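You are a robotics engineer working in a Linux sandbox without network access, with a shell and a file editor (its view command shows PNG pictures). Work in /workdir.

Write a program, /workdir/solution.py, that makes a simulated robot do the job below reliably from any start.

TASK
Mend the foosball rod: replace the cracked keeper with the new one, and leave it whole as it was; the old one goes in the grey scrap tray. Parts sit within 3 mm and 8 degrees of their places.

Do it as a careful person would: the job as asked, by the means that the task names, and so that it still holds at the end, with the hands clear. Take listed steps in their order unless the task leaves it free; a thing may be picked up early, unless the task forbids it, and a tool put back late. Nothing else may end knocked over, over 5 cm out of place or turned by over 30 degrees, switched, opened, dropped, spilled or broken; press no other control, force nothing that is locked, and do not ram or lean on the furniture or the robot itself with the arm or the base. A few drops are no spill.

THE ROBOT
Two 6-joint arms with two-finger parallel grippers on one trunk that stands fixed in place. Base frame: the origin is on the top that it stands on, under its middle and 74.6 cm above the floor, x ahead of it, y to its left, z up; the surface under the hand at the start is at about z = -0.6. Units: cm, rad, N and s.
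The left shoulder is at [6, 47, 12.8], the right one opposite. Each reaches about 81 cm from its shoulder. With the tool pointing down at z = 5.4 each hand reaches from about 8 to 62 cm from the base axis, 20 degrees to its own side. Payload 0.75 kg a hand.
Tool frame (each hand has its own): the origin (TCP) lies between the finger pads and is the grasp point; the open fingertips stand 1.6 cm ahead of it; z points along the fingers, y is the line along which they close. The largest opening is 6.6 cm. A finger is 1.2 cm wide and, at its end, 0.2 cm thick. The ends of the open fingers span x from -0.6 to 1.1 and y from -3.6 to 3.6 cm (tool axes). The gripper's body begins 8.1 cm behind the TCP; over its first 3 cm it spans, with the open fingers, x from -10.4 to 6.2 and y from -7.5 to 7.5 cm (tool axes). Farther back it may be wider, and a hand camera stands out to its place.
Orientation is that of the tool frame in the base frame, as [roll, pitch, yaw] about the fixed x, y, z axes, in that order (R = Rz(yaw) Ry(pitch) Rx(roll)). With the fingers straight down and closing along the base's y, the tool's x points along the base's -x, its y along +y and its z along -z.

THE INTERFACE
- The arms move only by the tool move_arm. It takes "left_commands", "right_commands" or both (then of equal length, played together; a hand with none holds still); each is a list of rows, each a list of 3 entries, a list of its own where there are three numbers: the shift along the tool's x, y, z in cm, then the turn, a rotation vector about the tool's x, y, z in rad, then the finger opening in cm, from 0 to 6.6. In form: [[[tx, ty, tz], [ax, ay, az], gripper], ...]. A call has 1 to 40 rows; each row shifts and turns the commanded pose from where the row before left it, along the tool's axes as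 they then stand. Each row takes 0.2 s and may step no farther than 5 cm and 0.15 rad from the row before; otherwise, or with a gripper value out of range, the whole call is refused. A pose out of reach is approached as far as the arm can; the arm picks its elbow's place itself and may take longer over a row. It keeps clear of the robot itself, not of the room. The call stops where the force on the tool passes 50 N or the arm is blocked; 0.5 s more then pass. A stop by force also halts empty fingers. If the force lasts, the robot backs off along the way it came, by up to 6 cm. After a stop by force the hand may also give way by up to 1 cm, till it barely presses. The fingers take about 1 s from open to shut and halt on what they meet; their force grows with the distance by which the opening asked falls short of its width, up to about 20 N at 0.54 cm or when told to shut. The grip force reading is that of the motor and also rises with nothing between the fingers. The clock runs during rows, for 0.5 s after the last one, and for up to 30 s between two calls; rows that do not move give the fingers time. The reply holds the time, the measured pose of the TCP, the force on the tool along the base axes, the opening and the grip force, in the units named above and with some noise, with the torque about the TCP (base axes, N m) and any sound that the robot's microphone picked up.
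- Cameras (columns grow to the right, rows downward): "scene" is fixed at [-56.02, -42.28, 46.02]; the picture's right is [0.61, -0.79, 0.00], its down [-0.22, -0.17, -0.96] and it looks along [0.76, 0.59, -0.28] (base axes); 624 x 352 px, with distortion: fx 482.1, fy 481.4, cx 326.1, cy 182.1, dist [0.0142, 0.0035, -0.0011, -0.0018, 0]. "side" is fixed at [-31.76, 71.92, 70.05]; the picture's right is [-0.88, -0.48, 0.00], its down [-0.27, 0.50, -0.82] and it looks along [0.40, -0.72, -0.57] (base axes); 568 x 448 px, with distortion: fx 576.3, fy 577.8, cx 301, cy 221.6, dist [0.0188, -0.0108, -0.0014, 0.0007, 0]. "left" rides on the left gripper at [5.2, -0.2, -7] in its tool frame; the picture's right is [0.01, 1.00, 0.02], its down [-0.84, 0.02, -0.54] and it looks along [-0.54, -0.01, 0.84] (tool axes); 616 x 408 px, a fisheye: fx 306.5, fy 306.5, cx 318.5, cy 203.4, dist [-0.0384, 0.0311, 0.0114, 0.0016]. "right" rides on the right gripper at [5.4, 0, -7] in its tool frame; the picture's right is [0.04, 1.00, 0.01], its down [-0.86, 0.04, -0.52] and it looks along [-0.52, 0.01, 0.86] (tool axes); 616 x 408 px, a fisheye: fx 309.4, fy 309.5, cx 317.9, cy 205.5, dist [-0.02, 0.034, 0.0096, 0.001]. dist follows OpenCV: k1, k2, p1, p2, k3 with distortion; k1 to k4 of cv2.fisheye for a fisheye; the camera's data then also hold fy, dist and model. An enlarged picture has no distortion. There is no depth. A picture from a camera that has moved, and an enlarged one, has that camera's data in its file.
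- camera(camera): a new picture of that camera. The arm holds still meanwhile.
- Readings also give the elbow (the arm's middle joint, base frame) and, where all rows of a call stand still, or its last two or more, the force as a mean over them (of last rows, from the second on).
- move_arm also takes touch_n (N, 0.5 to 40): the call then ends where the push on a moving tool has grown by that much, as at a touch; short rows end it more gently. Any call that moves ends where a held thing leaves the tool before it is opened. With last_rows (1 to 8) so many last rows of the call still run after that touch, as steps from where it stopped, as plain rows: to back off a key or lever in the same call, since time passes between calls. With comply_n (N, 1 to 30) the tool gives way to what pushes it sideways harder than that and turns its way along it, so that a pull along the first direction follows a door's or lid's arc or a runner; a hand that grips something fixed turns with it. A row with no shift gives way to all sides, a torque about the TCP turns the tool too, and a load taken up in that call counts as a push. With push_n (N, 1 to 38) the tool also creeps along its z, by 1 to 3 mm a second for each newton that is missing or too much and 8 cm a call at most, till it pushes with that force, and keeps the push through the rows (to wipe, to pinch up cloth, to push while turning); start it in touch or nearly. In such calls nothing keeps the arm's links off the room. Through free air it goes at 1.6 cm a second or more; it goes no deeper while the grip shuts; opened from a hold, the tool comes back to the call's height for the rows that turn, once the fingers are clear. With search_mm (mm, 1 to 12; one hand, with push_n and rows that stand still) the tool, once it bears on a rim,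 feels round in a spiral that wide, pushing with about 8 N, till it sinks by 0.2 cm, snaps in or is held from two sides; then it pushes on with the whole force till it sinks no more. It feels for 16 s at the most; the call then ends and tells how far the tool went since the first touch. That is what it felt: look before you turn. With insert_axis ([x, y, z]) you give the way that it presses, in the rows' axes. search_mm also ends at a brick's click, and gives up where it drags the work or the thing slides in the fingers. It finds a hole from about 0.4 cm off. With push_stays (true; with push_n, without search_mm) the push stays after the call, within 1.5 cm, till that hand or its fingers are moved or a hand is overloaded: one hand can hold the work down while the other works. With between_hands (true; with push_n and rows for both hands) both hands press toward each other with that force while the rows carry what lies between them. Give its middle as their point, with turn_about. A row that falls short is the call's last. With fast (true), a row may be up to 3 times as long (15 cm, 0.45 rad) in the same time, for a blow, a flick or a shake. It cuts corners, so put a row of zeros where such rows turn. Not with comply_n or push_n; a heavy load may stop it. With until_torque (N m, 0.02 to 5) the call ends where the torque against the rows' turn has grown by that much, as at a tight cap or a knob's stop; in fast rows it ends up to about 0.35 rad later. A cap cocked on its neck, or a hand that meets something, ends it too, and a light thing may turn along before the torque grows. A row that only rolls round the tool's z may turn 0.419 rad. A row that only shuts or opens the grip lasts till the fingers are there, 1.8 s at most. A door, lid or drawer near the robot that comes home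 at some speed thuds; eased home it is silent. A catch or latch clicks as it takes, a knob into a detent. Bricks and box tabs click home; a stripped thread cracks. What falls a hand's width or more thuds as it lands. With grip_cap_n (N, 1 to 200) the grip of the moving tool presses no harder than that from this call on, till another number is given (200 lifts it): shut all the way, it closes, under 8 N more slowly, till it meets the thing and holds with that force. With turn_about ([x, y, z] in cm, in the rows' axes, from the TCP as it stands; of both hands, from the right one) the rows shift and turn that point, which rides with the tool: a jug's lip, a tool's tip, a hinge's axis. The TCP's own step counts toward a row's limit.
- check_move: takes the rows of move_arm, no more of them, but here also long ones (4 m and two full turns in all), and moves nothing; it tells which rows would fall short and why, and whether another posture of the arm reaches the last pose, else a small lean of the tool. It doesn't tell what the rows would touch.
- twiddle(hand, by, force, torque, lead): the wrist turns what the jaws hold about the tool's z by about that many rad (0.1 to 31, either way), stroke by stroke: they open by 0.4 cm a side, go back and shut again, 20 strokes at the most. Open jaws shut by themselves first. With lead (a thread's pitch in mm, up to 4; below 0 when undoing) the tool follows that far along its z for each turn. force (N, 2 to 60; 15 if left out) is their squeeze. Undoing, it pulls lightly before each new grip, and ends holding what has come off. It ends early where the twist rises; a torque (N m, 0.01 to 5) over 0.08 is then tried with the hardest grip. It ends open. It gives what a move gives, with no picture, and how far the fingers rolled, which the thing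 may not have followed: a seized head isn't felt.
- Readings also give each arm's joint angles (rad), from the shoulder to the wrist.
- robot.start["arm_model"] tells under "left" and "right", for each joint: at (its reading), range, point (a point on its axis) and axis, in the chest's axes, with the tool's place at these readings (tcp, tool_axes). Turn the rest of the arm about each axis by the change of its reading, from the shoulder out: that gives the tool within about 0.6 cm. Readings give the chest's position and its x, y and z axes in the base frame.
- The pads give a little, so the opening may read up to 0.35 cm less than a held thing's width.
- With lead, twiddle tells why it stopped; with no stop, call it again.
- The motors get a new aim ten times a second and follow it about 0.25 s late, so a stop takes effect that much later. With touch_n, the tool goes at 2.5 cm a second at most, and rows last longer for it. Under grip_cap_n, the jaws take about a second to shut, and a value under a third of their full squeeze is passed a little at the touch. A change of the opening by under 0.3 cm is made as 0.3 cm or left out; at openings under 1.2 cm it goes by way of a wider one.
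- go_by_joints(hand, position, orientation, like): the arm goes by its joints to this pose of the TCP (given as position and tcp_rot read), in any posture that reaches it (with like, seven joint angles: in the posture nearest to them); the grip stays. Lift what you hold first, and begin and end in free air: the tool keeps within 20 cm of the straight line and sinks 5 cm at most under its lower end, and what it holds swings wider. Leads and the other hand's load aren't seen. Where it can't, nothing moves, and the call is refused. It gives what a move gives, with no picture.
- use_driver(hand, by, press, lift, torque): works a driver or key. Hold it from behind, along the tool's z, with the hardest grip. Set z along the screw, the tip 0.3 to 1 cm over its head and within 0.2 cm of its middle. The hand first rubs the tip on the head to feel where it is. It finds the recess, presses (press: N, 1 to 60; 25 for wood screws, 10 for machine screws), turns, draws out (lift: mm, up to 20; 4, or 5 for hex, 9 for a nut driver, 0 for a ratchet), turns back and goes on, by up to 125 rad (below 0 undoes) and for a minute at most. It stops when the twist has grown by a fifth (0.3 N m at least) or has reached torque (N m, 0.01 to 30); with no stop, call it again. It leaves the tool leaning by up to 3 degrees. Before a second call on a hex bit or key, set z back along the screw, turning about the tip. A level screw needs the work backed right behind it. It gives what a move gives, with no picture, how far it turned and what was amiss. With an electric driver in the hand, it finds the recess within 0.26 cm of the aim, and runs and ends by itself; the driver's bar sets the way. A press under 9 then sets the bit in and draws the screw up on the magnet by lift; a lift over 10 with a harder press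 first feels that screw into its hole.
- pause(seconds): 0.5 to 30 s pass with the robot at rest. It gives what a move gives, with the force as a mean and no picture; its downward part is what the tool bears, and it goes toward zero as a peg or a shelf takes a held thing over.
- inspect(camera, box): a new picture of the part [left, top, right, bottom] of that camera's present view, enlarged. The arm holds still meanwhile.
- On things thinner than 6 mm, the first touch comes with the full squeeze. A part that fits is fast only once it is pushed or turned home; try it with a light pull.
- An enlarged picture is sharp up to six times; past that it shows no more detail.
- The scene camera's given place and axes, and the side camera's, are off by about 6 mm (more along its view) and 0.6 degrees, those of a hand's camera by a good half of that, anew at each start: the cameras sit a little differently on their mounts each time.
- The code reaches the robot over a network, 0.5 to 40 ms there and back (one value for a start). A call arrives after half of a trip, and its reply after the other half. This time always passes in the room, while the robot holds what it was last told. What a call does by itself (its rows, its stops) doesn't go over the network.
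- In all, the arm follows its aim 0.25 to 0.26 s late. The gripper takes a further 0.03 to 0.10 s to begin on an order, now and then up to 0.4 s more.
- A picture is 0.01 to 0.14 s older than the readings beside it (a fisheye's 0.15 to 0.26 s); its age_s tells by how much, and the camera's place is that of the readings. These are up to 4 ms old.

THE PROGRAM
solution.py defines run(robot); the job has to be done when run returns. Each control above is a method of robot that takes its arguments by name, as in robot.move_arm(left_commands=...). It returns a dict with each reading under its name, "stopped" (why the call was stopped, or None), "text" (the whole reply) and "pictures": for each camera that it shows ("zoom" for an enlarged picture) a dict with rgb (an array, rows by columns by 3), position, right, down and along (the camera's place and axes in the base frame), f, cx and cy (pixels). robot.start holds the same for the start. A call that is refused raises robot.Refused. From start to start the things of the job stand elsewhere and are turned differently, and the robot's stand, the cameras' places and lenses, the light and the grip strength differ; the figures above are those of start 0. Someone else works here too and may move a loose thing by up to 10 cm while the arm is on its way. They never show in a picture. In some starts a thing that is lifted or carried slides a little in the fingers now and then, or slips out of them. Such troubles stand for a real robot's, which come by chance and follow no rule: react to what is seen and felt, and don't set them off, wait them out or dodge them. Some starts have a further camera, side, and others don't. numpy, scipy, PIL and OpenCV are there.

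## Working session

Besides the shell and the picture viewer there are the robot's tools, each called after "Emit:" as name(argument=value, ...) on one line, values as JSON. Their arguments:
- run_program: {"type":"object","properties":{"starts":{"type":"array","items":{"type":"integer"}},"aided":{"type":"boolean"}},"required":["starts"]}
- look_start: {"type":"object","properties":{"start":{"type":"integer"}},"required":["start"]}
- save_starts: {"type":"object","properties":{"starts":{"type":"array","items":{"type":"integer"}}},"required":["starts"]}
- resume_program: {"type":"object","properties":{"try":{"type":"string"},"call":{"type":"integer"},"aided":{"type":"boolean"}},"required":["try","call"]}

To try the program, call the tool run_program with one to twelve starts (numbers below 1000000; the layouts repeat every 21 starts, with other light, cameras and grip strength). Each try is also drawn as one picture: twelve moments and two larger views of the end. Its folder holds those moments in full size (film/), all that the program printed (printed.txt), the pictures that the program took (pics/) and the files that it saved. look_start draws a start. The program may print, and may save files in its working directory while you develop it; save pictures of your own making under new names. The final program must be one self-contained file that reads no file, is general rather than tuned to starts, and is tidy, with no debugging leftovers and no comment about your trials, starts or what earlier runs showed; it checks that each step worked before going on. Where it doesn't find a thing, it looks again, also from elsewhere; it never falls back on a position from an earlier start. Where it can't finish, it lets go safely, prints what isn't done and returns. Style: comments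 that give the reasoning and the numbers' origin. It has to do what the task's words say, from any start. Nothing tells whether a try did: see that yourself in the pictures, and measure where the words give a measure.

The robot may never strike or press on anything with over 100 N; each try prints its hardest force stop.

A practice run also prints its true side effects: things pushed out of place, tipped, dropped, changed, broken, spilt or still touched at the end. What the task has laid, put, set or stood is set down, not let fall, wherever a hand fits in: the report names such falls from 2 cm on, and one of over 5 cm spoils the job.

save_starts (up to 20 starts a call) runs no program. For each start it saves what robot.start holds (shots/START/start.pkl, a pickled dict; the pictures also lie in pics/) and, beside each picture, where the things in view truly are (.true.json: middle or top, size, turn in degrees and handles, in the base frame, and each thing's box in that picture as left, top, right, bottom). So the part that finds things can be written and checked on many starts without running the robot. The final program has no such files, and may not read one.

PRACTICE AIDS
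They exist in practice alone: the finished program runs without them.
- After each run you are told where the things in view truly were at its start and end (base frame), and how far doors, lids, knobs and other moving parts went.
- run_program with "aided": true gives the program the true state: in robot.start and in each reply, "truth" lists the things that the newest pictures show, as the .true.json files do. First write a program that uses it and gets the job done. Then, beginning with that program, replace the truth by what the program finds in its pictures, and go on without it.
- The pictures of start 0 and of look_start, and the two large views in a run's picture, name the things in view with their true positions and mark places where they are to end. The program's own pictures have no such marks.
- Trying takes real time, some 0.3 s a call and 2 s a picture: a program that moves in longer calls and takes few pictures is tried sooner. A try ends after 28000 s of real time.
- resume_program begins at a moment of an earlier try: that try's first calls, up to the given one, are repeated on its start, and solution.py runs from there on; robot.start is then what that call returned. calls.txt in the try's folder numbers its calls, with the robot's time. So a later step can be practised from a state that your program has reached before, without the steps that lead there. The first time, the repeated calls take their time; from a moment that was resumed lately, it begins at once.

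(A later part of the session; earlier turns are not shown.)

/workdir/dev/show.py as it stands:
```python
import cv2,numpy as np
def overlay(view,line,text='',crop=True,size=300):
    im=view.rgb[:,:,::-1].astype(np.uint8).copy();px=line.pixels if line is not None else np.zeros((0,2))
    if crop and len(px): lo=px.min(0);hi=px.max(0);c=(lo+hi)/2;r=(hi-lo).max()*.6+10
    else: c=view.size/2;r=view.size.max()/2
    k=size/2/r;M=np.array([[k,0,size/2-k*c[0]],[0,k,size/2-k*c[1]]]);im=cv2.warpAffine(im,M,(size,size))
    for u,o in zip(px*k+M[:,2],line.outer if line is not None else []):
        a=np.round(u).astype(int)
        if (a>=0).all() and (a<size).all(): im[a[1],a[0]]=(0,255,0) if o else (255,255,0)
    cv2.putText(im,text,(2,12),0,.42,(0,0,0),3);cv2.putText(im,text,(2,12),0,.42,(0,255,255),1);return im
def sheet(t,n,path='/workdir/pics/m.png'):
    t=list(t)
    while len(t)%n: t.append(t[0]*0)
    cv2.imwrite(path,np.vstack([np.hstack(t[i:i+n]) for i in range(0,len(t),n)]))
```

```bash
cd /workdir && cat src/e_arm.py src/f_eyes.py
```

```text
# ---------------------------------------------------------------------------
# Moving. Goals are true poses of the tool in the stand's frame.
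# ---------------------------------------------------------------------------

class Setback(Exception):
    """A step didn't work out; it may be tried again."""


class Arm:
    def __init__(self, robot, world, hand):
        self.robot, self.world, self.hand, self.chain = robot, world, hand, world.chains[hand]
        self.opening = self.gap = 6.6
        self.held = None
        self.force, self.heard = np.zeros(3), ""
        # Friction leaves each joint behind its command by about this much (rad), so
        # the command leads by as much, in the direction in which the joint is to go.
        self.slack = np.array([0.002, 0.013, 0.006, 0.003, 0.003, 0.002])
        self.lead = np.zeros(6)

    @property
    def angles(self):
        return self.world.angles[self.hand]

    @property
    def tool(self):
        return self.world.place(self.hand, "stand")

    def posture(self, goals, seed=None):
        """The readings at which the tool truly stands at these goals."""
        if seed is None:  # elbow up and tool down, as at the start
            seed = self.chain.at * (1, 0, 0, 0, 0, 0) + (0, 0, 1.5, 0, 1.4, 0)
        goals = self.world.place("stand") @ goals @ inv(self.world.frames[self.hand].local)
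        return self.chain.solve(goals, seed) - self.world.offsets[self.hand]

    def send(self, motions, still=1, **options):
        """One call. Still rows at its end let the arm catch up before it is read."""
        rows = [[motion[:3].tolist(), motion[3:].tolist(), self.opening]
                for motion in list(motions) + [np.zeros(6)] * still]
        reply = self.robot.move_arm(**{self.hand + "_commands": rows}, **options)
        for hand in HANDS:
            self.world.follow(hand, read_tool(reply, hand),
                              np.array(reply[hand + "_joint angles"])[JOINTS])
        self.gap = reply[self.hand + "_finger_gap"]
        self.world.frames[self.hand].shape = hand_shape(round(self.gap, 1))
        force = reply.get(self.hand + "_mean force", reply[self.hand + "_wrist_force"])
        self.force = np.array(force) @ self.world.place("stand")[:3, :3]
        self.heard += reply["text"]
        return not reply["stopped"] and "out of reach" not in reply["text"]

    def play(self, path, **options):
        """Goes through these postures, a row for each. False if the arm was stopped."""
        before, first_angles, aims = self.angles, self.angles, [self.angles + self.lead]
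        for angles in path:
            step = angles - before
            # Steps under 1.5 mrad, a count of the encoder, don't turn a joint round.
            self.lead += (np.sign(step) * self.slack - self.lead) * (np.abs(step) > 0.0015)
            before = np.where(np.abs(step) > 0.0015, angles, before)
            aims.append(angles + self.lead)
        tools = self.chain.tool(np.array(aims))
        motions = offset(tools[:-1], tools[1:])
        for first in range(0, len(motions), 36):
            if not self.send(motions[first:first + 36], **options):
                self.lead = np.zeros(6)  # a stop sets the command back to where the arm is
                return False
        # A joint that moved trails by its whole slack; one that stuck is somewhere within it.
        stuck = np.abs(self.angles - first_angles) < 0.002
        self.lead[stuck] = np.clip(aims[-1] - self.angles, -self.slack, self.slack)[stuck]
        return True

    def bear(self, way):
        """Shifts the command by this much (stand's axes), whether or not the tool can
        follow. The joints are springs, so against a stop the force grows with it."""
        aim = self.chain.tool(self.angles + self.lead)
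        motion = np.r_[way @ self.tool[:3, :3], 0, 0, 0]
        angles = self.chain.solve(nudged(aim, motion), self.angles)
        rows = 1 + int(length(way) / 0.5)
        if np.isnan(angles).any():
            return False
        went = self.send([motion / rows] * rows, still=2)
        self.lead = (angles - self.angles) * went
        return went

    def relax(self):
        """Takes the command back to where the tool is, so that it presses no more."""
        eased = np.clip(self.lead, -self.slack / 2, self.slack / 2)
        tools = self.chain.tool(self.angles + np.linspace(self.lead, eased, 5))
        self.send(offset(tools[:-1], tools[1:]), still=2)
        self.lead = eased

    def slide(self, way, distance, limit, until=None):
        """Moves a guided part this far along a unit vector, and lets the hand give
        way to the guide. Ends early at a force (N) or a sound. Returns how far it got."""
        start, self.heard, gone = self.tool[:3, 3], "", 0
        for _ in range(int(distance / 0.5) + 25):
            against = -self.force @ way
            if gone >= distance or against > limit or until and until in self.heard:
                break
            # Up to 4 N of the reading are friction; the arm gives about 1 cm to 20 N.
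            aside = self.force + against * way
            aside = (aside - aside.clip(-4, 4)) / 30
            step = np.clip(min(distance - gone + 0.4, (limit - against) / 20), 0.25, 0.8)
            went = self.bear(step * way + aside)
            gone = (self.tool[:3, 3] - start) @ way
            if not went:
                break
        self.relax()
        return gone

    def straight(self, goal, step=1.5):
        """The postures along a straight line of the tool, so many cm apart."""
        motion = offset(self.tool, goal)
        count = 1 + int(max(length(motion[:3]) / step, length(motion[3:]) / 0.08))
        path = self.posture(nudged(self.tool, np.linspace(0, motion, count + 1)[1:]), self.angles)
        if not (np.abs(np.diff(path, axis=0, prepend=[self.angles])) < 1).all():
            raise Setback("a place is out of reach")
        return path

    def line(self, goal, step=1.5, **options):
        return self.play(self.straight(goal, step), **options)

    def settle(self, goal, within=0.1):
        """Goes straight to a goal in free air and corrects by the readings."""
        for _ in range(7):
            miss = offset(goal, self.tool)
            if length(miss[:3]) < within and length(miss[3:]) < within / 7:
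                return
            if not self.line(goal):
                raise Setback("the hand met something")

    def grip(self, opening, **options):
        self.opening = float(opening)
        self.send([], still=4, **options)

    def clearance(self, postures, ignore=(), gap=None, load=None):
        """For each posture, the least distance (up to 3 cm) from the hand and the
        forearm, and from a load (name, pose in the hand), to everything else."""
        world = self.world
        tools, joints, _ = self.chain.forward(postures + world.offsets[self.hand])
        skin = hand_shape(round(self.gap if gap is None else gap, 1)).skin
        if load:
            skin = np.vstack([skin, apply(load[1], PARTS[load[0]].shape.skin)])
        forearm = np.linspace(joints[:, 4], joints[:, 2], 12, axis=1)
        points = np.concatenate([apply(tools, skin), forearm], axis=1)
        girth = np.r_[np.zeros(len(skin)), np.linspace(4.5, 2.5, 12)]
        room = apply(inv(world.place("stand")), points)[..., 2] - TABLE
        if "table" in ignore:
            room += 1.5  # fingertips may come close to it; the hand's body still may not
            room[:, :len(skin)][:, skin[:, 2] < -5] -= 1.5
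        for name in set(world.bodies()) - {self.hand, self.hand + " forearm", self.held, *ignore}:
            shape, local = world.frames[name].shape, apply(inv(world.place(name)), points)
            beyond = np.maximum(local - shape.corners.max(0), shape.corners.min(0) - local)
            near = length(beyond.clip(0)) < 3 + girth
            if near.any():
                room[near] = np.min([room[near]] + [s.distance(local[near]) for s in shape.solids], 0)
        return (room - girth).min(1).clip(max=3)

    def load_room(self, goals, load, ignore):
        """The least distance from a load to the post and to what stands off the rod."""
        world, room = self.world, np.full(len(goals), 3.0)
        for name in set(world.bodies()) & {"post", *PARTS} - {load[0], *ignore}:
            place = world.place(name, "stand")
            if name == "post" or length(place[1:3, 3] - PARTS[name].seat[1:3, 3]) > 0.7:
                points = apply(inv(place) @ goals @ load[1], PARTS[load[0]].shape.skin)
                room = np.min([room] + [solid.distance(points).min(1)
                                        for solid in world.frames[name].shape.solids], 0)
        return room

    def merit(self, goals, ignore=(), gap=None, load=None):
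        """How good each tool pose is: clear of things (in cm, up to 1.5), within easy
        reach, and not much tilted. Below 0 it won't do."""
        merits = np.full(goals.shape[:-2], -9.0)
        chosen = goals[..., 2, 2] < -0.3
        if chosen.any():
            postures = self.posture(goals[chosen])
            leeway = self.chain.leeway(postures)
            chosen[chosen] = usable = leeway > 0.06
            if usable.any():
                room = self.clearance(postures[usable], ignore, gap).clip(max=1.5)
                if load:  # it is meant to touch the rod, or the table, but nothing loose
                    room = np.minimum(room, self.load_room(goals[chosen], load, ignore))
                ease = ramp(leeway[usable], -0.2, 0.35) * (0.7 - 0.3 * goals[chosen][:, 2, 2])
                merits[chosen] = np.minimum(room, room * ease)
        return merits

    def spaced(self, corners):
        """Postures along straight lines between these, a row apart, easing in and out."""
        fine = np.vstack([np.linspace(a, b, 20) for a, b in zip(corners, corners[1:])])
        tools = self.chain.tool(fine)
        steps = offset(tools[:-1], tools[1:])
        rows = np.cumsum(np.r_[0, np.maximum(length(steps[:, :3]) / 2, length(steps[:, 3:]) / 0.075)])
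        marks = rows[-1] * (1 - np.cos(np.linspace(0, np.pi, int(rows[-1]) + 3)[1:])) / 2
        return np.column_stack([np.interp(marks, rows, joint) for joint in fine.T])

    def travel(self, goal):
        """Goes to a goal by the joints, over or round whatever is in the way."""
        end = self.posture(goal)
        if self.chain.leeway(end) <= 0:
            raise Setback("a place is out of reach")
        load = self.held and (self.held, self.world.place(self.held, self.hand))
        ends = self.clearance(np.array([self.angles, end]), load=load)
        places, best = self.chain.tool(np.array([self.angles, end]))[:, :3, 3], (-9, None)
        for attempt in range(40):
            # First straight, then over ever higher lifts, then with detours as well.
            lifts = min(attempt, 5) * 3 * Z + (attempt > 5) * RANDOM.normal(0, (6, 5, 3), (2, 3))
            vias = shift(lifts) @ np.array([self.tool, goal])
            vias[:, 2, 3] = vias[:, 2, 3].clip(max=19)
            corners = self.posture(vias, np.array([self.angles, end]))
            if attempt and (self.chain.leeway(corners) < 0.02).any():
                continue
            path = self.spaced([self.angles, *(corners if attempt else []), end])
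            # 2 cm of room are wanted, but near the ends only what there is.
            away = length(self.chain.tool(path)[:, None, :3, 3] - places)
            spare = (self.clearance(path, load=load) - (ends - 0.4 + 0.1 * away).min(1).clip(max=2))
            best = max(best, (spare.min(), path), key=lambda pair: pair[0])
            if best[0] >= 0:
                break
        if best[0] < -1:
            raise Setback("no free way for the arm")
        if not self.play(best[1], still=2):
            raise Setback("the arm was stopped on its way")
# ---------------------------------------------------------------------------
# Looking: which pictures to take, and what to believe of them.
# ---------------------------------------------------------------------------

GOOD = 0.62  # a right fit has 75 to 100 % of its silhouette on edges, a chance one under half


class Eyes:
    def __init__(self, robot, world):
        self.robot, self.world = robot, world
        self.landmarks = ["stand", "old", "pin", "bumper"]  # what is known to stay put

    def view(self, camera, points=None):
        """An enlarged picture of these points (stand's frame), or a wide one without
        them. None if they lie outside the camera's view."""
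        lens = self.robot.start["pictures"][camera]
        size, centre = np.array(lens["rgb"].shape[1::-1]), np.array([lens["cx"], lens["cy"]])
        # Farther out than 36 degrees a fisheye's picture stretches too much.
        limits = np.array([centre - 195, centre + 195] if camera in HANDS else [0 * size, size])
        low, high = limits
        if points is not None:
            local = apply(self.world.place("stand", camera + " eye"), points)
            angles = np.arctan2(length(local[:, :2]), local[:, 2])[:, None].clip(max=1.4)
            radii = angles if camera in HANDS else np.tan(angles)
            pixels = (centre + lens["f"] * radii * unit(local[:, :2])).clip(*limits)
            low, high = pixels.min(0), pixels.max(0)
            if (high - low).min() < 5:
                return None
        half = np.maximum((high - low) / 2, size / 12)  # sharp up to six times
        box = np.array([(low + high) / 2 - half, (low + high) / 2 + half]).clip(0, size)
        picture = self.robot.inspect(camera=camera, box=box.astype(int).ravel().tolist())
        picture = picture["pictures"]["zoom"]
        if camera in HANDS:
            self.world.follow(camera, read_camera(picture) @ inv(self.world.mounts[camera]))
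        return View(camera, picture)

    def around(self, name, margin):
        """The corners of a box round a body, in the stand's frame."""
        corners = self.world.frames[name].shape.corners
        box = itertools.product(*zip(corners.min(0) - margin, corners.max(0) + margin))
        return apply(self.world.place(name, "stand"), list(box))

    def use(self, view, names):
        """Corrects the world by what a picture shows of a group of bodies. Returns
        for each that should show whether it did."""
        seen = {}
        while view and names:
            fit = match(self.world, view, names)
            if not fit or not fit.shares:
                break
            worst = min(fit.shares, key=fit.shares.get)
            if fit.shares[worst] >= GOOD and fit.colour > 0.4:
                self.world.accept(fit.change, fit.covariance)
                return {**seen, **dict.fromkeys(fit.shares, True)}
            seen[worst], names = False, [name for name in names if name != worst]
        return seen

    def look(self, name, cameras):
        """Measures a body with each of these cameras. True if one of them saw it."""
        seen = False
        for camera in cameras:
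            margin = 2 + 2 * self.world.doubt(name, camera + " eye")[:3].max()
            view = self.view(camera, None if camera in HANDS else self.around(name, margin))
            self.use(view, [other for other in self.landmarks if other != name])
            seen |= self.use(view, [name]).get(name, False)
        return seen

    def find(self, names, camera, rests, shapes):
        """Seeks a body, with what hangs on it, all over one camera's view. Each likely
        place gets an enlarged picture, and the best fit of all is taken if it is good."""
        world, name = self.world, names[0]
        parent, best = world.frames[name].parent, (0, None)
        doubt = spread((1, 1, 0.15 if parent else 0.7), (0.02, 0.02, 0.25) if parent else (0, 0, 0.1))
        world.frames[name].shape = None
        wide = self.view(camera)
        if parent:
            self.use(wide, self.landmarks)
        world.frames[name].shape = shapes[0]
        for guess in guesses(world, wide, names, rests, 5):
            world.put(name, parent, guess, doubt, shapes[0])
            view = self.view(camera, self.around(name, 3))
            for shape in shapes if view else []:
                world.put(name, parent, guess, doubt, shape)
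                fit = match(world, view, names)
                if fit and fit.quality > GOOD + 0.08 and fit.colour > 0.4 and fit.shown > 0.4:
                    best = max(best, (fit.quality + 0.3 * fit.colour, (guess, shape, fit)),
                               key=lambda pair: pair[0])
        if not best[1]:
            world.frames[name].shape = None
            return False
        guess, shape, fit = best[1]
        world.put(name, parent, guess, doubt, shape)
        world.accept(fit.change, fit.covariance)
        return True

    def clutter(self, spots, cameras):
        """For places on the table, how unlike bare table the 5 cm round each look:
        bare, it has no strong edge and the table's usual hue. One clear view is enough."""
        disc = np.mgrid[-5:5.1:0.25, -5:5.1:0.25, 0:1].reshape(3, -1).T
        points, result = spots[:, None] + disc[length(disc) < 5], np.full(len(spots), 9.0)
        for camera in cameras:
            view = self.view(camera, points[:, ::50].reshape(-1, 3))
            if not view:
                continue
            local = apply(self.world.place("stand", view.eye), points)
            scale = view.f / np.median(local[..., 2])
            light = np.log(cv2.GaussianBlur(view.rgb, (0, 0), max(0.1 * scale, 0.5)) + 10)
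            slope = np.hypot(*(length(part) for part in np.gradient(light, axis=(0, 1)))) * scale
            pixels = view.project(local)
            inside = view.holds(pixels)
            columns, rows = np.moveaxis(pixels.astype(int).clip(0, view.size - 1), -1, 0)
            hue = (light - light.mean(2, keepdims=True))[rows, columns]
            if inside.any():
                odd = slope[rows, columns] + 4 * length(hue - np.median(hue[inside], 0))
                result = np.minimum(result, np.percentile(np.where(inside, odd, 9), 98, axis=1))
        return result
```

```bash
cd /workdir && cat src/g_job.py; cat dev/hook.py tools/build.py
```

```text
# ---------------------------------------------------------------------------
# The job. The right hand, on the bumper's side, does all that goes along the
# rod; the left one draws the pin and keeps it until it is wanted again.
# ---------------------------------------------------------------------------

# Where the hands wait (base frame): high and to the side, with the hand's camera,
# which leans 32 degrees toward the fingers, looking at the middle of the table.
LOOKOUTS = {"left": [(14, 27, 24, 60), (6, 28, 24, 100), (18, 14, 24, 0), (16, 10, 24, 90)],
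            "right": [(16, -26, 24, -80), (14, -12, 24, -150), (18, -14, 24, 20), (8, -24, 24, -150)]}
TITLES = {"old": "cracked keeper", "new": "new keeper", "pin": "lock pin", "bumper": "bumper",
          "tray": "scrap tray", "stand": "rod"}
TRAYS = [tray_shape(size) for size in (1, 0.92, 0.96, 1.04, 1.08)]
PULL, PRESS = 40, 44  # N as read: the stated 20 and 28 N and the joints' friction, under the stop at 50


class Job:
    def __init__(self, robot):
        self.world = World(robot.start)
        self.world.put("stand", None, shift(9.5 * Z), spread(0, 0))
        for name, part in PARTS.items():
            self.world.put(name, "stand", part.seat, spread(0.04, 0.02))
        self.world.put("tray", "stand", pose(), spread(0, 0))
        self.eyes = Eyes(robot, self.world)
        self.left, self.right = self.arms = [Arm(robot, self.world, hand) for hand in HANDS]

    # Finding things

    def at(self, name):
        return self.world.place(name, "stand")

    def cameras(self, arm):
        return [arm.hand] + self.world.fixed

    def retire(self, arm, number=0):
        x, y, z, heading = LOOKOUTS[arm.hand][number]
        goal = inv(self.world.place("stand")) @ shift((x, y, z)) @ spin(heading * DEG * Z)
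        if length(offset(arm.tool, goal @ spin(np.pi * X))) > 2:
            arm.travel(goal @ spin(np.pi * X))

    def viewpoints(self, first):
        """Cameras to search with: as they stand, and then free hands from other places."""
        yield from first
        for number, arm in itertools.product(range(4), self.arms):
            if not arm.held:
                self.retire(arm, number)
                yield from self.cameras(arm) if number == 0 else [arm.hand]

    def find(self, name, first):
        if name == "tray":
            rests, shapes = resting(0, pose(), range(0, 180, 8)), TRAYS
        else:
            rests, shapes = np.concatenate(PARTS[name].rests), [PARTS[name].shape]
        self.world.put(name, "stand", pose(), spread(0, 0))
        if not any(self.eyes.find([name], camera, rests, shapes) for camera in self.viewpoints(first)):
            raise Setback(f"the {TITLES[name]} is not to be seen")

    def survey(self):
        world, eyes = self.world, self.eyes
        for arm in self.arms:
            self.retire(arm)
            eyes.use(eyes.view(arm.hand), [arm.hand])  # the fingers tell how the camera sits
        for name in eyes.landmarks[1:]:
            world.frames[name].shape = PARTS[name].shape
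        rests = shift(9.5 * Z) @ turns(Z, range(-140, -39, 5))
        if not any(eyes.find(eyes.landmarks, camera, rests, [STAND])
                   for camera in self.viewpoints(world.fixed)):
            raise Setback("the rod is not to be seen")
        for camera in world.fixed:
            eyes.use(eyes.view(camera, eyes.around("stand", 2)), eyes.landmarks)
            close = np.vstack([eyes.around("old", 1), eyes.around("bumper", 1)])
            eyes.use(eyes.view(camera, close), eyes.landmarks)
        for hand in HANDS:
            eyes.use(eyes.view(hand), eyes.landmarks)
        self.find("new", world.fixed + ["right"])
        eyes.look("new", world.fixed)
        # The leaflet stands behind the work and leans back by 27 degrees.
        foot = max(8, self.at("new")[1, 3] + 2.5)
        world.put("leaflet", "stand", shift((0, foot, TABLE)) @ spin(-27 * DEG * X), spread(0, 0),
                  Shape([block((-30, 30), (0, 20), (3, 30))]))
        self.find("tray", ["left"] + world.fixed)

    def locate(self, name, cameras):
        """Looks whether a loose thing is still in its place, and seeks it if not.
        True if it was there."""
        if self.world.frames[name].shape:
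            self.world.loosen(name, spread((0.4, 0.4, 0.02), (0.005, 0.005, 0.08)))
            if self.eyes.look(name, cameras):
                return True
        self.find(name, cameras)
        return False

    def misfit(self, name):
        """How a part lies from its seat, in the seat's axes: x is the way off."""
        misses = offset(PARTS[name].seat, self.at(name) @ PARTS[name].alike)
        return misses[length(misses[:, 3:]).argmin()]

    def mounted(self, name):
        miss = self.misfit(name)
        return (self.world.frames[name].shape and -1 < miss[0] < PARTS[name].stroke + 0.1
                and length(miss[1:3]) < 0.7)

    def seated(self, name):
        """Within half of the 3 mm and 8 degrees asked for. Round parts may be spun."""
        miss = self.misfit(name)
        return (self.mounted(name) and length(miss[:3]) < 0.15
                and length(miss[3 if name == "new" else 4:]) < 4 * DEG)

    # Holding things

    def width(self, name, grasp):
        """A part's width between the pads."""
        return np.ptp(apply(inv(grasp), PARTS[name].shape.solids[0].corners)[:, 1])

    def check_hold(self, arm, cameras=None):
        """Measures how the part sits in the fingers now, since it may slide there."""
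        name = arm.held
        for slip in (0.08, 0.6) if arm.gap > 0.4 else ():
            self.world.loosen(name, slip * spread((1, 0.2, 1), (0.15, 0.5, 0.15)))
            if self.eyes.look(name, cameras or self.cameras(arm)):
                return
        if arm.gap < 1.2:
            arm.held = None
            self.world.put(name, "stand", pose(), spread(0, 0))
            arm.grip(4)
            raise Setback(f"the {TITLES[name]} slipped out of the fingers")
        raise Setback(f"the {TITLES[name]} doesn't show in the fingers")

    def carry(self, arm, goal):
        """Brings the held part to a pose through free air."""
        for _ in range(4):
            self.check_hold(arm, [arm.hand])
            arm.travel(goal @ self.world.place(arm.hand, arm.held))
            self.check_hold(arm)
            miss = offset(goal, self.at(arm.held))
            if length(miss[:3]) < 1 and length(miss[3:]) < 0.1:
                return
        raise Setback("the hand doesn't get there")

    def steer(self, arm, goal, within=0.1):
        arm.settle(goal @ self.world.place(arm.hand, arm.held), within)

    def take(self, arm, name, grasp):
        """Closes the hand on a part, in this pose relative to it."""
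        world, width = self.world, self.width(name, grasp)
        arm.grip(min(width + 1.6, 6.6))
        arm.travel(self.at(name) @ grasp @ shift(-7 * Z))
        for back, within in (3.5, 0.2), (0, 0.12), (0, 0.12):
            before = self.at(name)
            if self.mounted(name):
                self.eyes.look(name, [arm.hand])
            elif not self.locate(name, self.cameras(arm) if back else [arm.hand]) \
                    or length(offset(before, self.at(name))) > 1.5:
                arm.line(arm.tool @ shift(-4 * Z))
                raise Setback(f"the {TITLES[name]} has moved")
            arm.settle(self.at(name) @ grasp @ shift(-back * Z), within)
        arm.grip(0)
        if name in self.eyes.landmarks:
            self.eyes.landmarks.remove(name)
        arm.held = name
        world.attach(name, arm.hand)
        world.loosen(name, spread(0.1, 0.03))
        if not width - 0.6 < arm.gap < width + 0.4:  # the pads give by up to 0.35 cm
            self.let_go(arm)
            raise Setback(f"the fingers missed the {TITLES[name]}")
        self.check_hold(arm, [arm.hand])

    def let_go(self, arm):
        """Opens, backs off along the fingers, and looks where the part stayed."""
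        name, arm.held = arm.held, None
        self.world.attach(name, "stand")
        self.world.loosen(name, spread(0.2, 0.05))
        arm.grip(min(arm.gap + 1.5, 6.6))
        arm.line(arm.tool @ shift(-7 * Z), 0.8)
        return self.eyes.look(name, self.cameras(arm))

    def seat_merits(self, arm, name, grasps, ignore=()):
        """For each grasp and each way round that the part can sit, the least merit
        of the hand's poses along the stroke."""
        part = PARTS[name]
        stroke = shift(np.outer(np.linspace(0, part.stroke + 1.5, 2 + int(part.stroke / 2.5)), X))
        places = part.seat @ stroke @ part.alike[:, None]
        return np.array([arm.merit(places @ grasp, [name, *ignore], self.width(name, grasp) + 1.5,
                                   (name, inv(grasp))).min(1) for grasp in grasps])

    def reachable(self, arm, name, ignore=()):
        """The grasps that will do for a part where it is now, the best first."""
        grasps = PARTS[name].grasps
        widths = np.array([self.width(name, grasp) for grasp in grasps]).round(1)
        merits = np.zeros(len(grasps))
        for width in set(widths):
            merits[widths == width] = arm.merit(
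                self.at(name) @ grasps[widths == width, None] @ shift(np.outer((0, -7), Z)),
                [name, "table", *ignore], width + 1.6).min(1)
        order = np.argsort(-merits)[:min((merits > 0.05).sum(), 24)]
        return grasps[order], merits[order]

    def grasp_for_seat(self, arm, name, ignore=()):
        """The best grasp that suits both the part's place and its seat, and its merit."""
        grasps, merits = self.reachable(arm, name, ignore)
        if not len(grasps):
            return None, -1
        there = self.seat_merits(arm, name, grasps, ignore).max(1)
        best = (np.minimum(merits, there) + 0.2 * (merits + there)).argmax()
        return grasps[best], min(merits[best], there[best])

    # Setting things down

    def free_places(self, arm, name):
        """Poses in which a part could wait on bare table, clear of all strokes."""
        spots = np.mgrid[2:28:1.5, -14:12:1.5, TABLE:TABLE + 1].reshape(3, -1).T
        spots = spots[np.abs(spots[:, 1]) > (8 if name == "new" else 5)]
        spots = spots[(spots[:, 0] > 9) | (spots[:, 1] > 0)]
        for other in set(self.world.bodies()) & {"post", "new", "bumper", "pin"} - {name}:
            spots = spots[length(spots[:, :2] - self.at(other)[:2, 3]) > (11 if other == "post" else 8)]
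        cost = self.eyes.clutter(spots, self.cameras(arm)) + 0.01 * length(spots[:, :2] - (14, 0))
        return combined(shift(spots[np.argsort(cost)[:4]] * (1, 1, 0)), PARTS[name].rests[0])

    def lower(self, arm, goal):
        """Lowers the held part to its place, until the table bears it."""
        self.carry(arm, shift(2.5 * Z) @ goal)
        self.steer(arm, shift(0.5 * Z) @ goal, 0.15)
        self.touch_down(arm)

    def touch_down(self, arm):
        """Goes down in steps of 2 mm. Joint friction reads as up to 5 N, so the
        touch is told by more force than that together with a tool that stays behind."""
        for _ in range(15):
            height = arm.tool[2, 3]
            arm.line(shift(-0.2 * Z) @ arm.tool, still=2)
            if arm.force[2] > 8 and height - arm.tool[2, 3] < 0.1 or arm.force[2] > 20:
                break
        arm.lead = 2 * arm.lead
        arm.relax()

    def park(self, arm, places):
        """Sets the held part down in the best of these poses."""
        name = arm.held
        grasp = self.world.place(arm.hand, name)
        places = combined(places, PARTS[name].alike)
        merits = arm.merit(places @ grasp, ["table"], arm.gap + 1.5, (name, inv(grasp)))
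        if merits.max() < 0:
            raise Setback(f"no place to put the {TITLES[name]} down")
        self.lower(arm, places[(merits - np.linspace(0, 0.05, len(merits))).argmax()])
        self.let_go(arm)

    def shift_aside(self, arm, name):
        """Takes a loose part and puts it down in a free place, the right way up."""
        self.locate(name, self.cameras(arm))
        places = self.free_places(arm, name)
        grasps, merits = self.reachable(arm, name)
        there = [arm.merit(combined(places, PARTS[name].alike, grasp), [name, "table"],
                           self.width(name, grasp) + 1.5).max() for grasp in grasps]
        if not len(grasps) or np.minimum(merits, there).max() < 0.05:
            raise Setback(f"the {TITLES[name]} can't be taken where it lies")
        self.take(arm, name, grasps[np.minimum(merits, there).argmax()])
        arm.line(shift(2.5 * Z) @ arm.tool, 0.8)
        self.park(arm, places)

    # The steps

    def take_off(self, arm, name):
        """Draws a part off the rod, or the pin out of it, and keeps it in the hand."""
        part = PARTS[name]
        if not self.mounted(name):
            return
        if arm.held != name:
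            grasp, merit = self.grasp_for_seat(arm, name)
            if merit < 0.05:
                raise Setback(f"no room to take the {TITLES[name]}")
            self.take(arm, name, grasp)
        arm.slide(part.seat[:3, 0], part.stroke + 0.4 - self.misfit(name)[0], PULL)
        self.check_hold(arm)
        if self.mounted(name):
            self.let_go(arm)
            raise Setback(f"the {TITLES[name]} didn't come off")

    def make_room(self):
        """Moves the new keeper if it stands in the way of taking the rod apart."""
        for arm, name in (self.right, "bumper"), (self.left, "pin"), (self.right, "old"):
            gone = ["bumper", "pin"] * (name == "old")
            without = self.grasp_for_seat(arm, name, gone + ["new"])[1]
            if self.grasp_for_seat(arm, name, gone)[1] < 0.85 * min(without, 1):
                self.shift_aside(self.right, "new")
                return

    def remove_bumper(self):
        if self.mounted("bumper") or self.right.held:
            places = self.free_places(self.right, "bumper")
            self.take_off(self.right, "bumper")
            self.park(self.right, places)
        self.retire(self.right)

    def remove_pin(self):
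        self.take_off(self.left, "pin")
        self.retire(self.left)

    def scrap_old(self):
        """Lays the old keeper in the tray. The hand can't tilt far enough to hold it
        level there, so its foot is set down first and it swings down in the fingers."""
        arm = self.right
        self.take_off(arm, "old")
        self.locate("tray", ["left"] + self.world.fixed)
        grasp = self.world.place(arm.hand, "old")
        pad = apply(grasp, (0.2, 0, 0.6))[0]
        by_faces = abs(grasp[1, 1]) > 0.7
        half = 1.8 if by_faces else 1.4
        flat = shift((2.1, 0, half + 0.4)) @ spin(90 * DEG * Y) @ spin(90 * DEG * Z * (not by_faces))
        foot, plans = np.array([-6.55, 0, 0.9]), []
        for yaw, alike, swing in itertools.product(
                np.add.outer((0, 180), (-20, -10, 0, 10, 20)).ravel(), PARTS["old"].alike, (0, 15, 30, 45, 60)):
            arc = shift(foot) @ turns(Y, np.linspace(-swing, 0, 13)) @ shift(-foot) @ flat @ alike
            arc = self.at("tray") @ spin(yaw * DEG * Z) @ arc
            pads = apply(arc, pad)[:, 0]
            plans.append((swing, arc[0], shift(pads - pads[0]) @ arc[0] @ grasp))
        merits = arm.merit(np.array([plan[2][[0, -1]] for plan in plans]), ["table"], arm.gap + 1.5).min(1)
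        if merits.max() < 0.1:
            raise Setback("no room to lay the keeper in the tray")
        _, start, tools = plans[(merits - [0.004 * plan[0] for plan in plans]).argmax()]
        self.carry(arm, shift(5 * Z) @ start)
        before = self.at("tray")
        self.locate("tray", self.cameras(arm))
        if length(offset(before, self.at("tray"))) > 0.5:
            raise Setback("the tray has moved")
        arm.settle(tools[0], 0.2)
        arm.play(arm.posture(tools, arm.angles))
        self.touch_down(arm)
        self.world.loosen("old", spread(0.2, (0.02, 0.5, 0.02)))
        self.let_go(arm)

    def put_on(self, arm, name):
        """Brings a part to its seat and presses it home."""
        part, way = PARTS[name], PARTS[name].seat[:3, 0]
        if arm.held != name:
            self.locate(name, self.world.fixed)
            grasp, merit = self.grasp_for_seat(arm, name)
            self.take(arm, name, grasp)
            arm.line(shift(2.5 * Z) @ arm.tool, 0.8)
        merits = self.seat_merits(arm, name, [self.world.place(arm.hand, name)])[0]
        seat = part.seat @ part.alike[merits.argmax()]
        self.carry(arm, shift((part.stroke + 1.5) * way) @ seat)
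        for _ in range(4):
            goal = shift((part.stroke + 0.4) * way) @ seat
            self.steer(arm, goal)
            self.check_hold(arm)
            miss = offset(goal, self.at(name))
            if length(miss[1:3]) < 0.12 and length(miss[4:]) < 1.5 * DEG:
                break
        for depth in 0, 0.4, 0.8:
            arm.line(shift((part.stroke - depth) * way) @ seat @ self.world.place(arm.hand, name), still=2)
        arm.slide(-way, self.misfit(name)[0] + 0.6, 22 if name == "new" else PRESS, "click")
        self.check_hold(arm)
        self.let_go(arm)
        if not self.seated(name):
            raise Setback(f"the {TITLES[name]} isn't home")
        self.eyes.landmarks.append(name)
        self.retire(arm)


def run(robot):
    job = Job(robot)
    job.survey()
    job.make_room()
    job.remove_bumper()
    job.remove_pin()
    job.scrap_old()
    job.put_on(job.right, "new")
    job.put_on(job.left, "pin")
    job.put_on(job.right, "bumper")
# ---- development hooks ----
import sys as _sys,pickle as _pk,time as _time,traceback as _tb
_sys.path.insert(0,'/workdir/dev')
from show import overlay as _overlay
np.set_printoptions(precision=2,suppress=True,linewidth=220)
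_L=open('log.txt','w');_T=[];_N=[0];_G={};_R=[]
def LOG(*a): print(*a,file=_L,flush=True)
_match=match
def match(world,view,names):
    f=_match(world,view,names)
    if f:
        t=f"#{len(_T)} {view.eye[:2]} "+' '.join(f'{k}{v*100:.0f}' for k,v in f.shares.items())+f' c{f.colour*100:.0f}'
        d=offset(world.place(names[0],view.eye),world.between(view.eye,names[0],f.change)[0])
        LOG('      ',t,'n',f.line.outer.sum(),'d',d[:3],(d[3:]/DEG).round(1),'s',round(world.doubt(names[0],view.eye)[:3].max(),2))
        _T.append(cv2.imencode('.jpg',_overlay(view,f.line,t),[1,92])[1])
    return f
def _stack(): return '>'.join(f.name for f in _tb.extract_stack()[:-2] if f.filename==_stack.__code__.co_filename and f.name not in('run','send','play','<lambda>','<genexpr>','<listcomp>','attempt','mend','g','view','look','line','bear'))
class _Robot:
    def __init__(s,r): s.r=r;s.start=r.start;s.Refused=r.Refused
    def __getattr__(s,k):
        def call(**a):
            _N[0]+=1;o=getattr(s.r,k)(**a)
            _R.append((k,a,{**o,'pictures':{c:{x:y for x,y in p.items() if x!='rgb'} for c,p in o['pictures'].items()}}))
            if k=='move_arm':
                h='left' if 'left_commands' in a else 'right';w=_G.get('w');q=np.array(o[h+'_joint angles'])[JOINTS]
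                T=inv(w.place('stand'))@w.chains[h].tool(w.chains[h].solve(read_tool(o,h),q)+w.offsets[h]);F=np.array(o.get(h+'_mean force',o[h+'_wrist_force']))@w.place('stand')[:3,:3]
                x=[l for l in o['text'].split('\n') if not l.startswith(('left_','right_','clock','chest','left joints','right joints'))]
                LOG(_N[0],f"t{o['clock']:.0f}",h[0],_stack(),len(a[h+'_commands']),'p',T[:3,3],'F',F.round(0),'g',o[h+'_finger_gap'],o[h+'_grip_force'],*x)
            elif k=='inspect':
                _G['truth']={t['name']:t for t in o.get('truth',[]) if 'centre' in t}
                LOG(_N[0],'pic',a['camera'],_stack())
            return o
        return call
_init=World.__init__
def _i(s,start): _init(s,start);_G['w']=s
World.__init__=_i
for _n in ('check_hold','let_go','locate'):
    def _w(f,_n=_n):
        def g(s,a,*k):
            n=a if isinstance(a,str) else a.held
            try: return f(s,a,*k)
            finally:
                w=s.world;p=w.frames[n].parent
                LOG('   =>',_n,n,(s.misfit(n) if n in PARTS else offset(pose(),s.at(n)))/np.repeat([1,DEG],3),*(('hand',w.place(n,p)[:3,3],'x',w.place(n,p)[:3,0]) if p in HANDS else ()))
        return g
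    setattr(Job,_n,_w(getattr(Job,_n)))
_run=run
def run(robot):
    t=_time.process_time()
    try: _run(_Robot(robot))
    finally:
        _pk.dump(_T,open('tiles.pkl','wb'));_pk.dump((robot.start,_R),open('replies.pkl','wb'));LOG('cpu',_time.process_time()-t)
import glob,sys
def source(): return '\n\n\n'.join(open(f).read().strip('\n') for f in sorted(glob.glob('/workdir/src/[a-z]_*.py')))+'\n'
if __name__=='__main__':
    s=source();open('/workdir/dev/sol.py','w').write(s)
    if len(sys.argv)>1:
        if sys.argv[1]!='final': s+=''.join('\n\n'+open(f'/workdir/dev/{a}.py').read() for a in sys.argv[1:])
        open('/workdir/solution.py','w').write(s)
```

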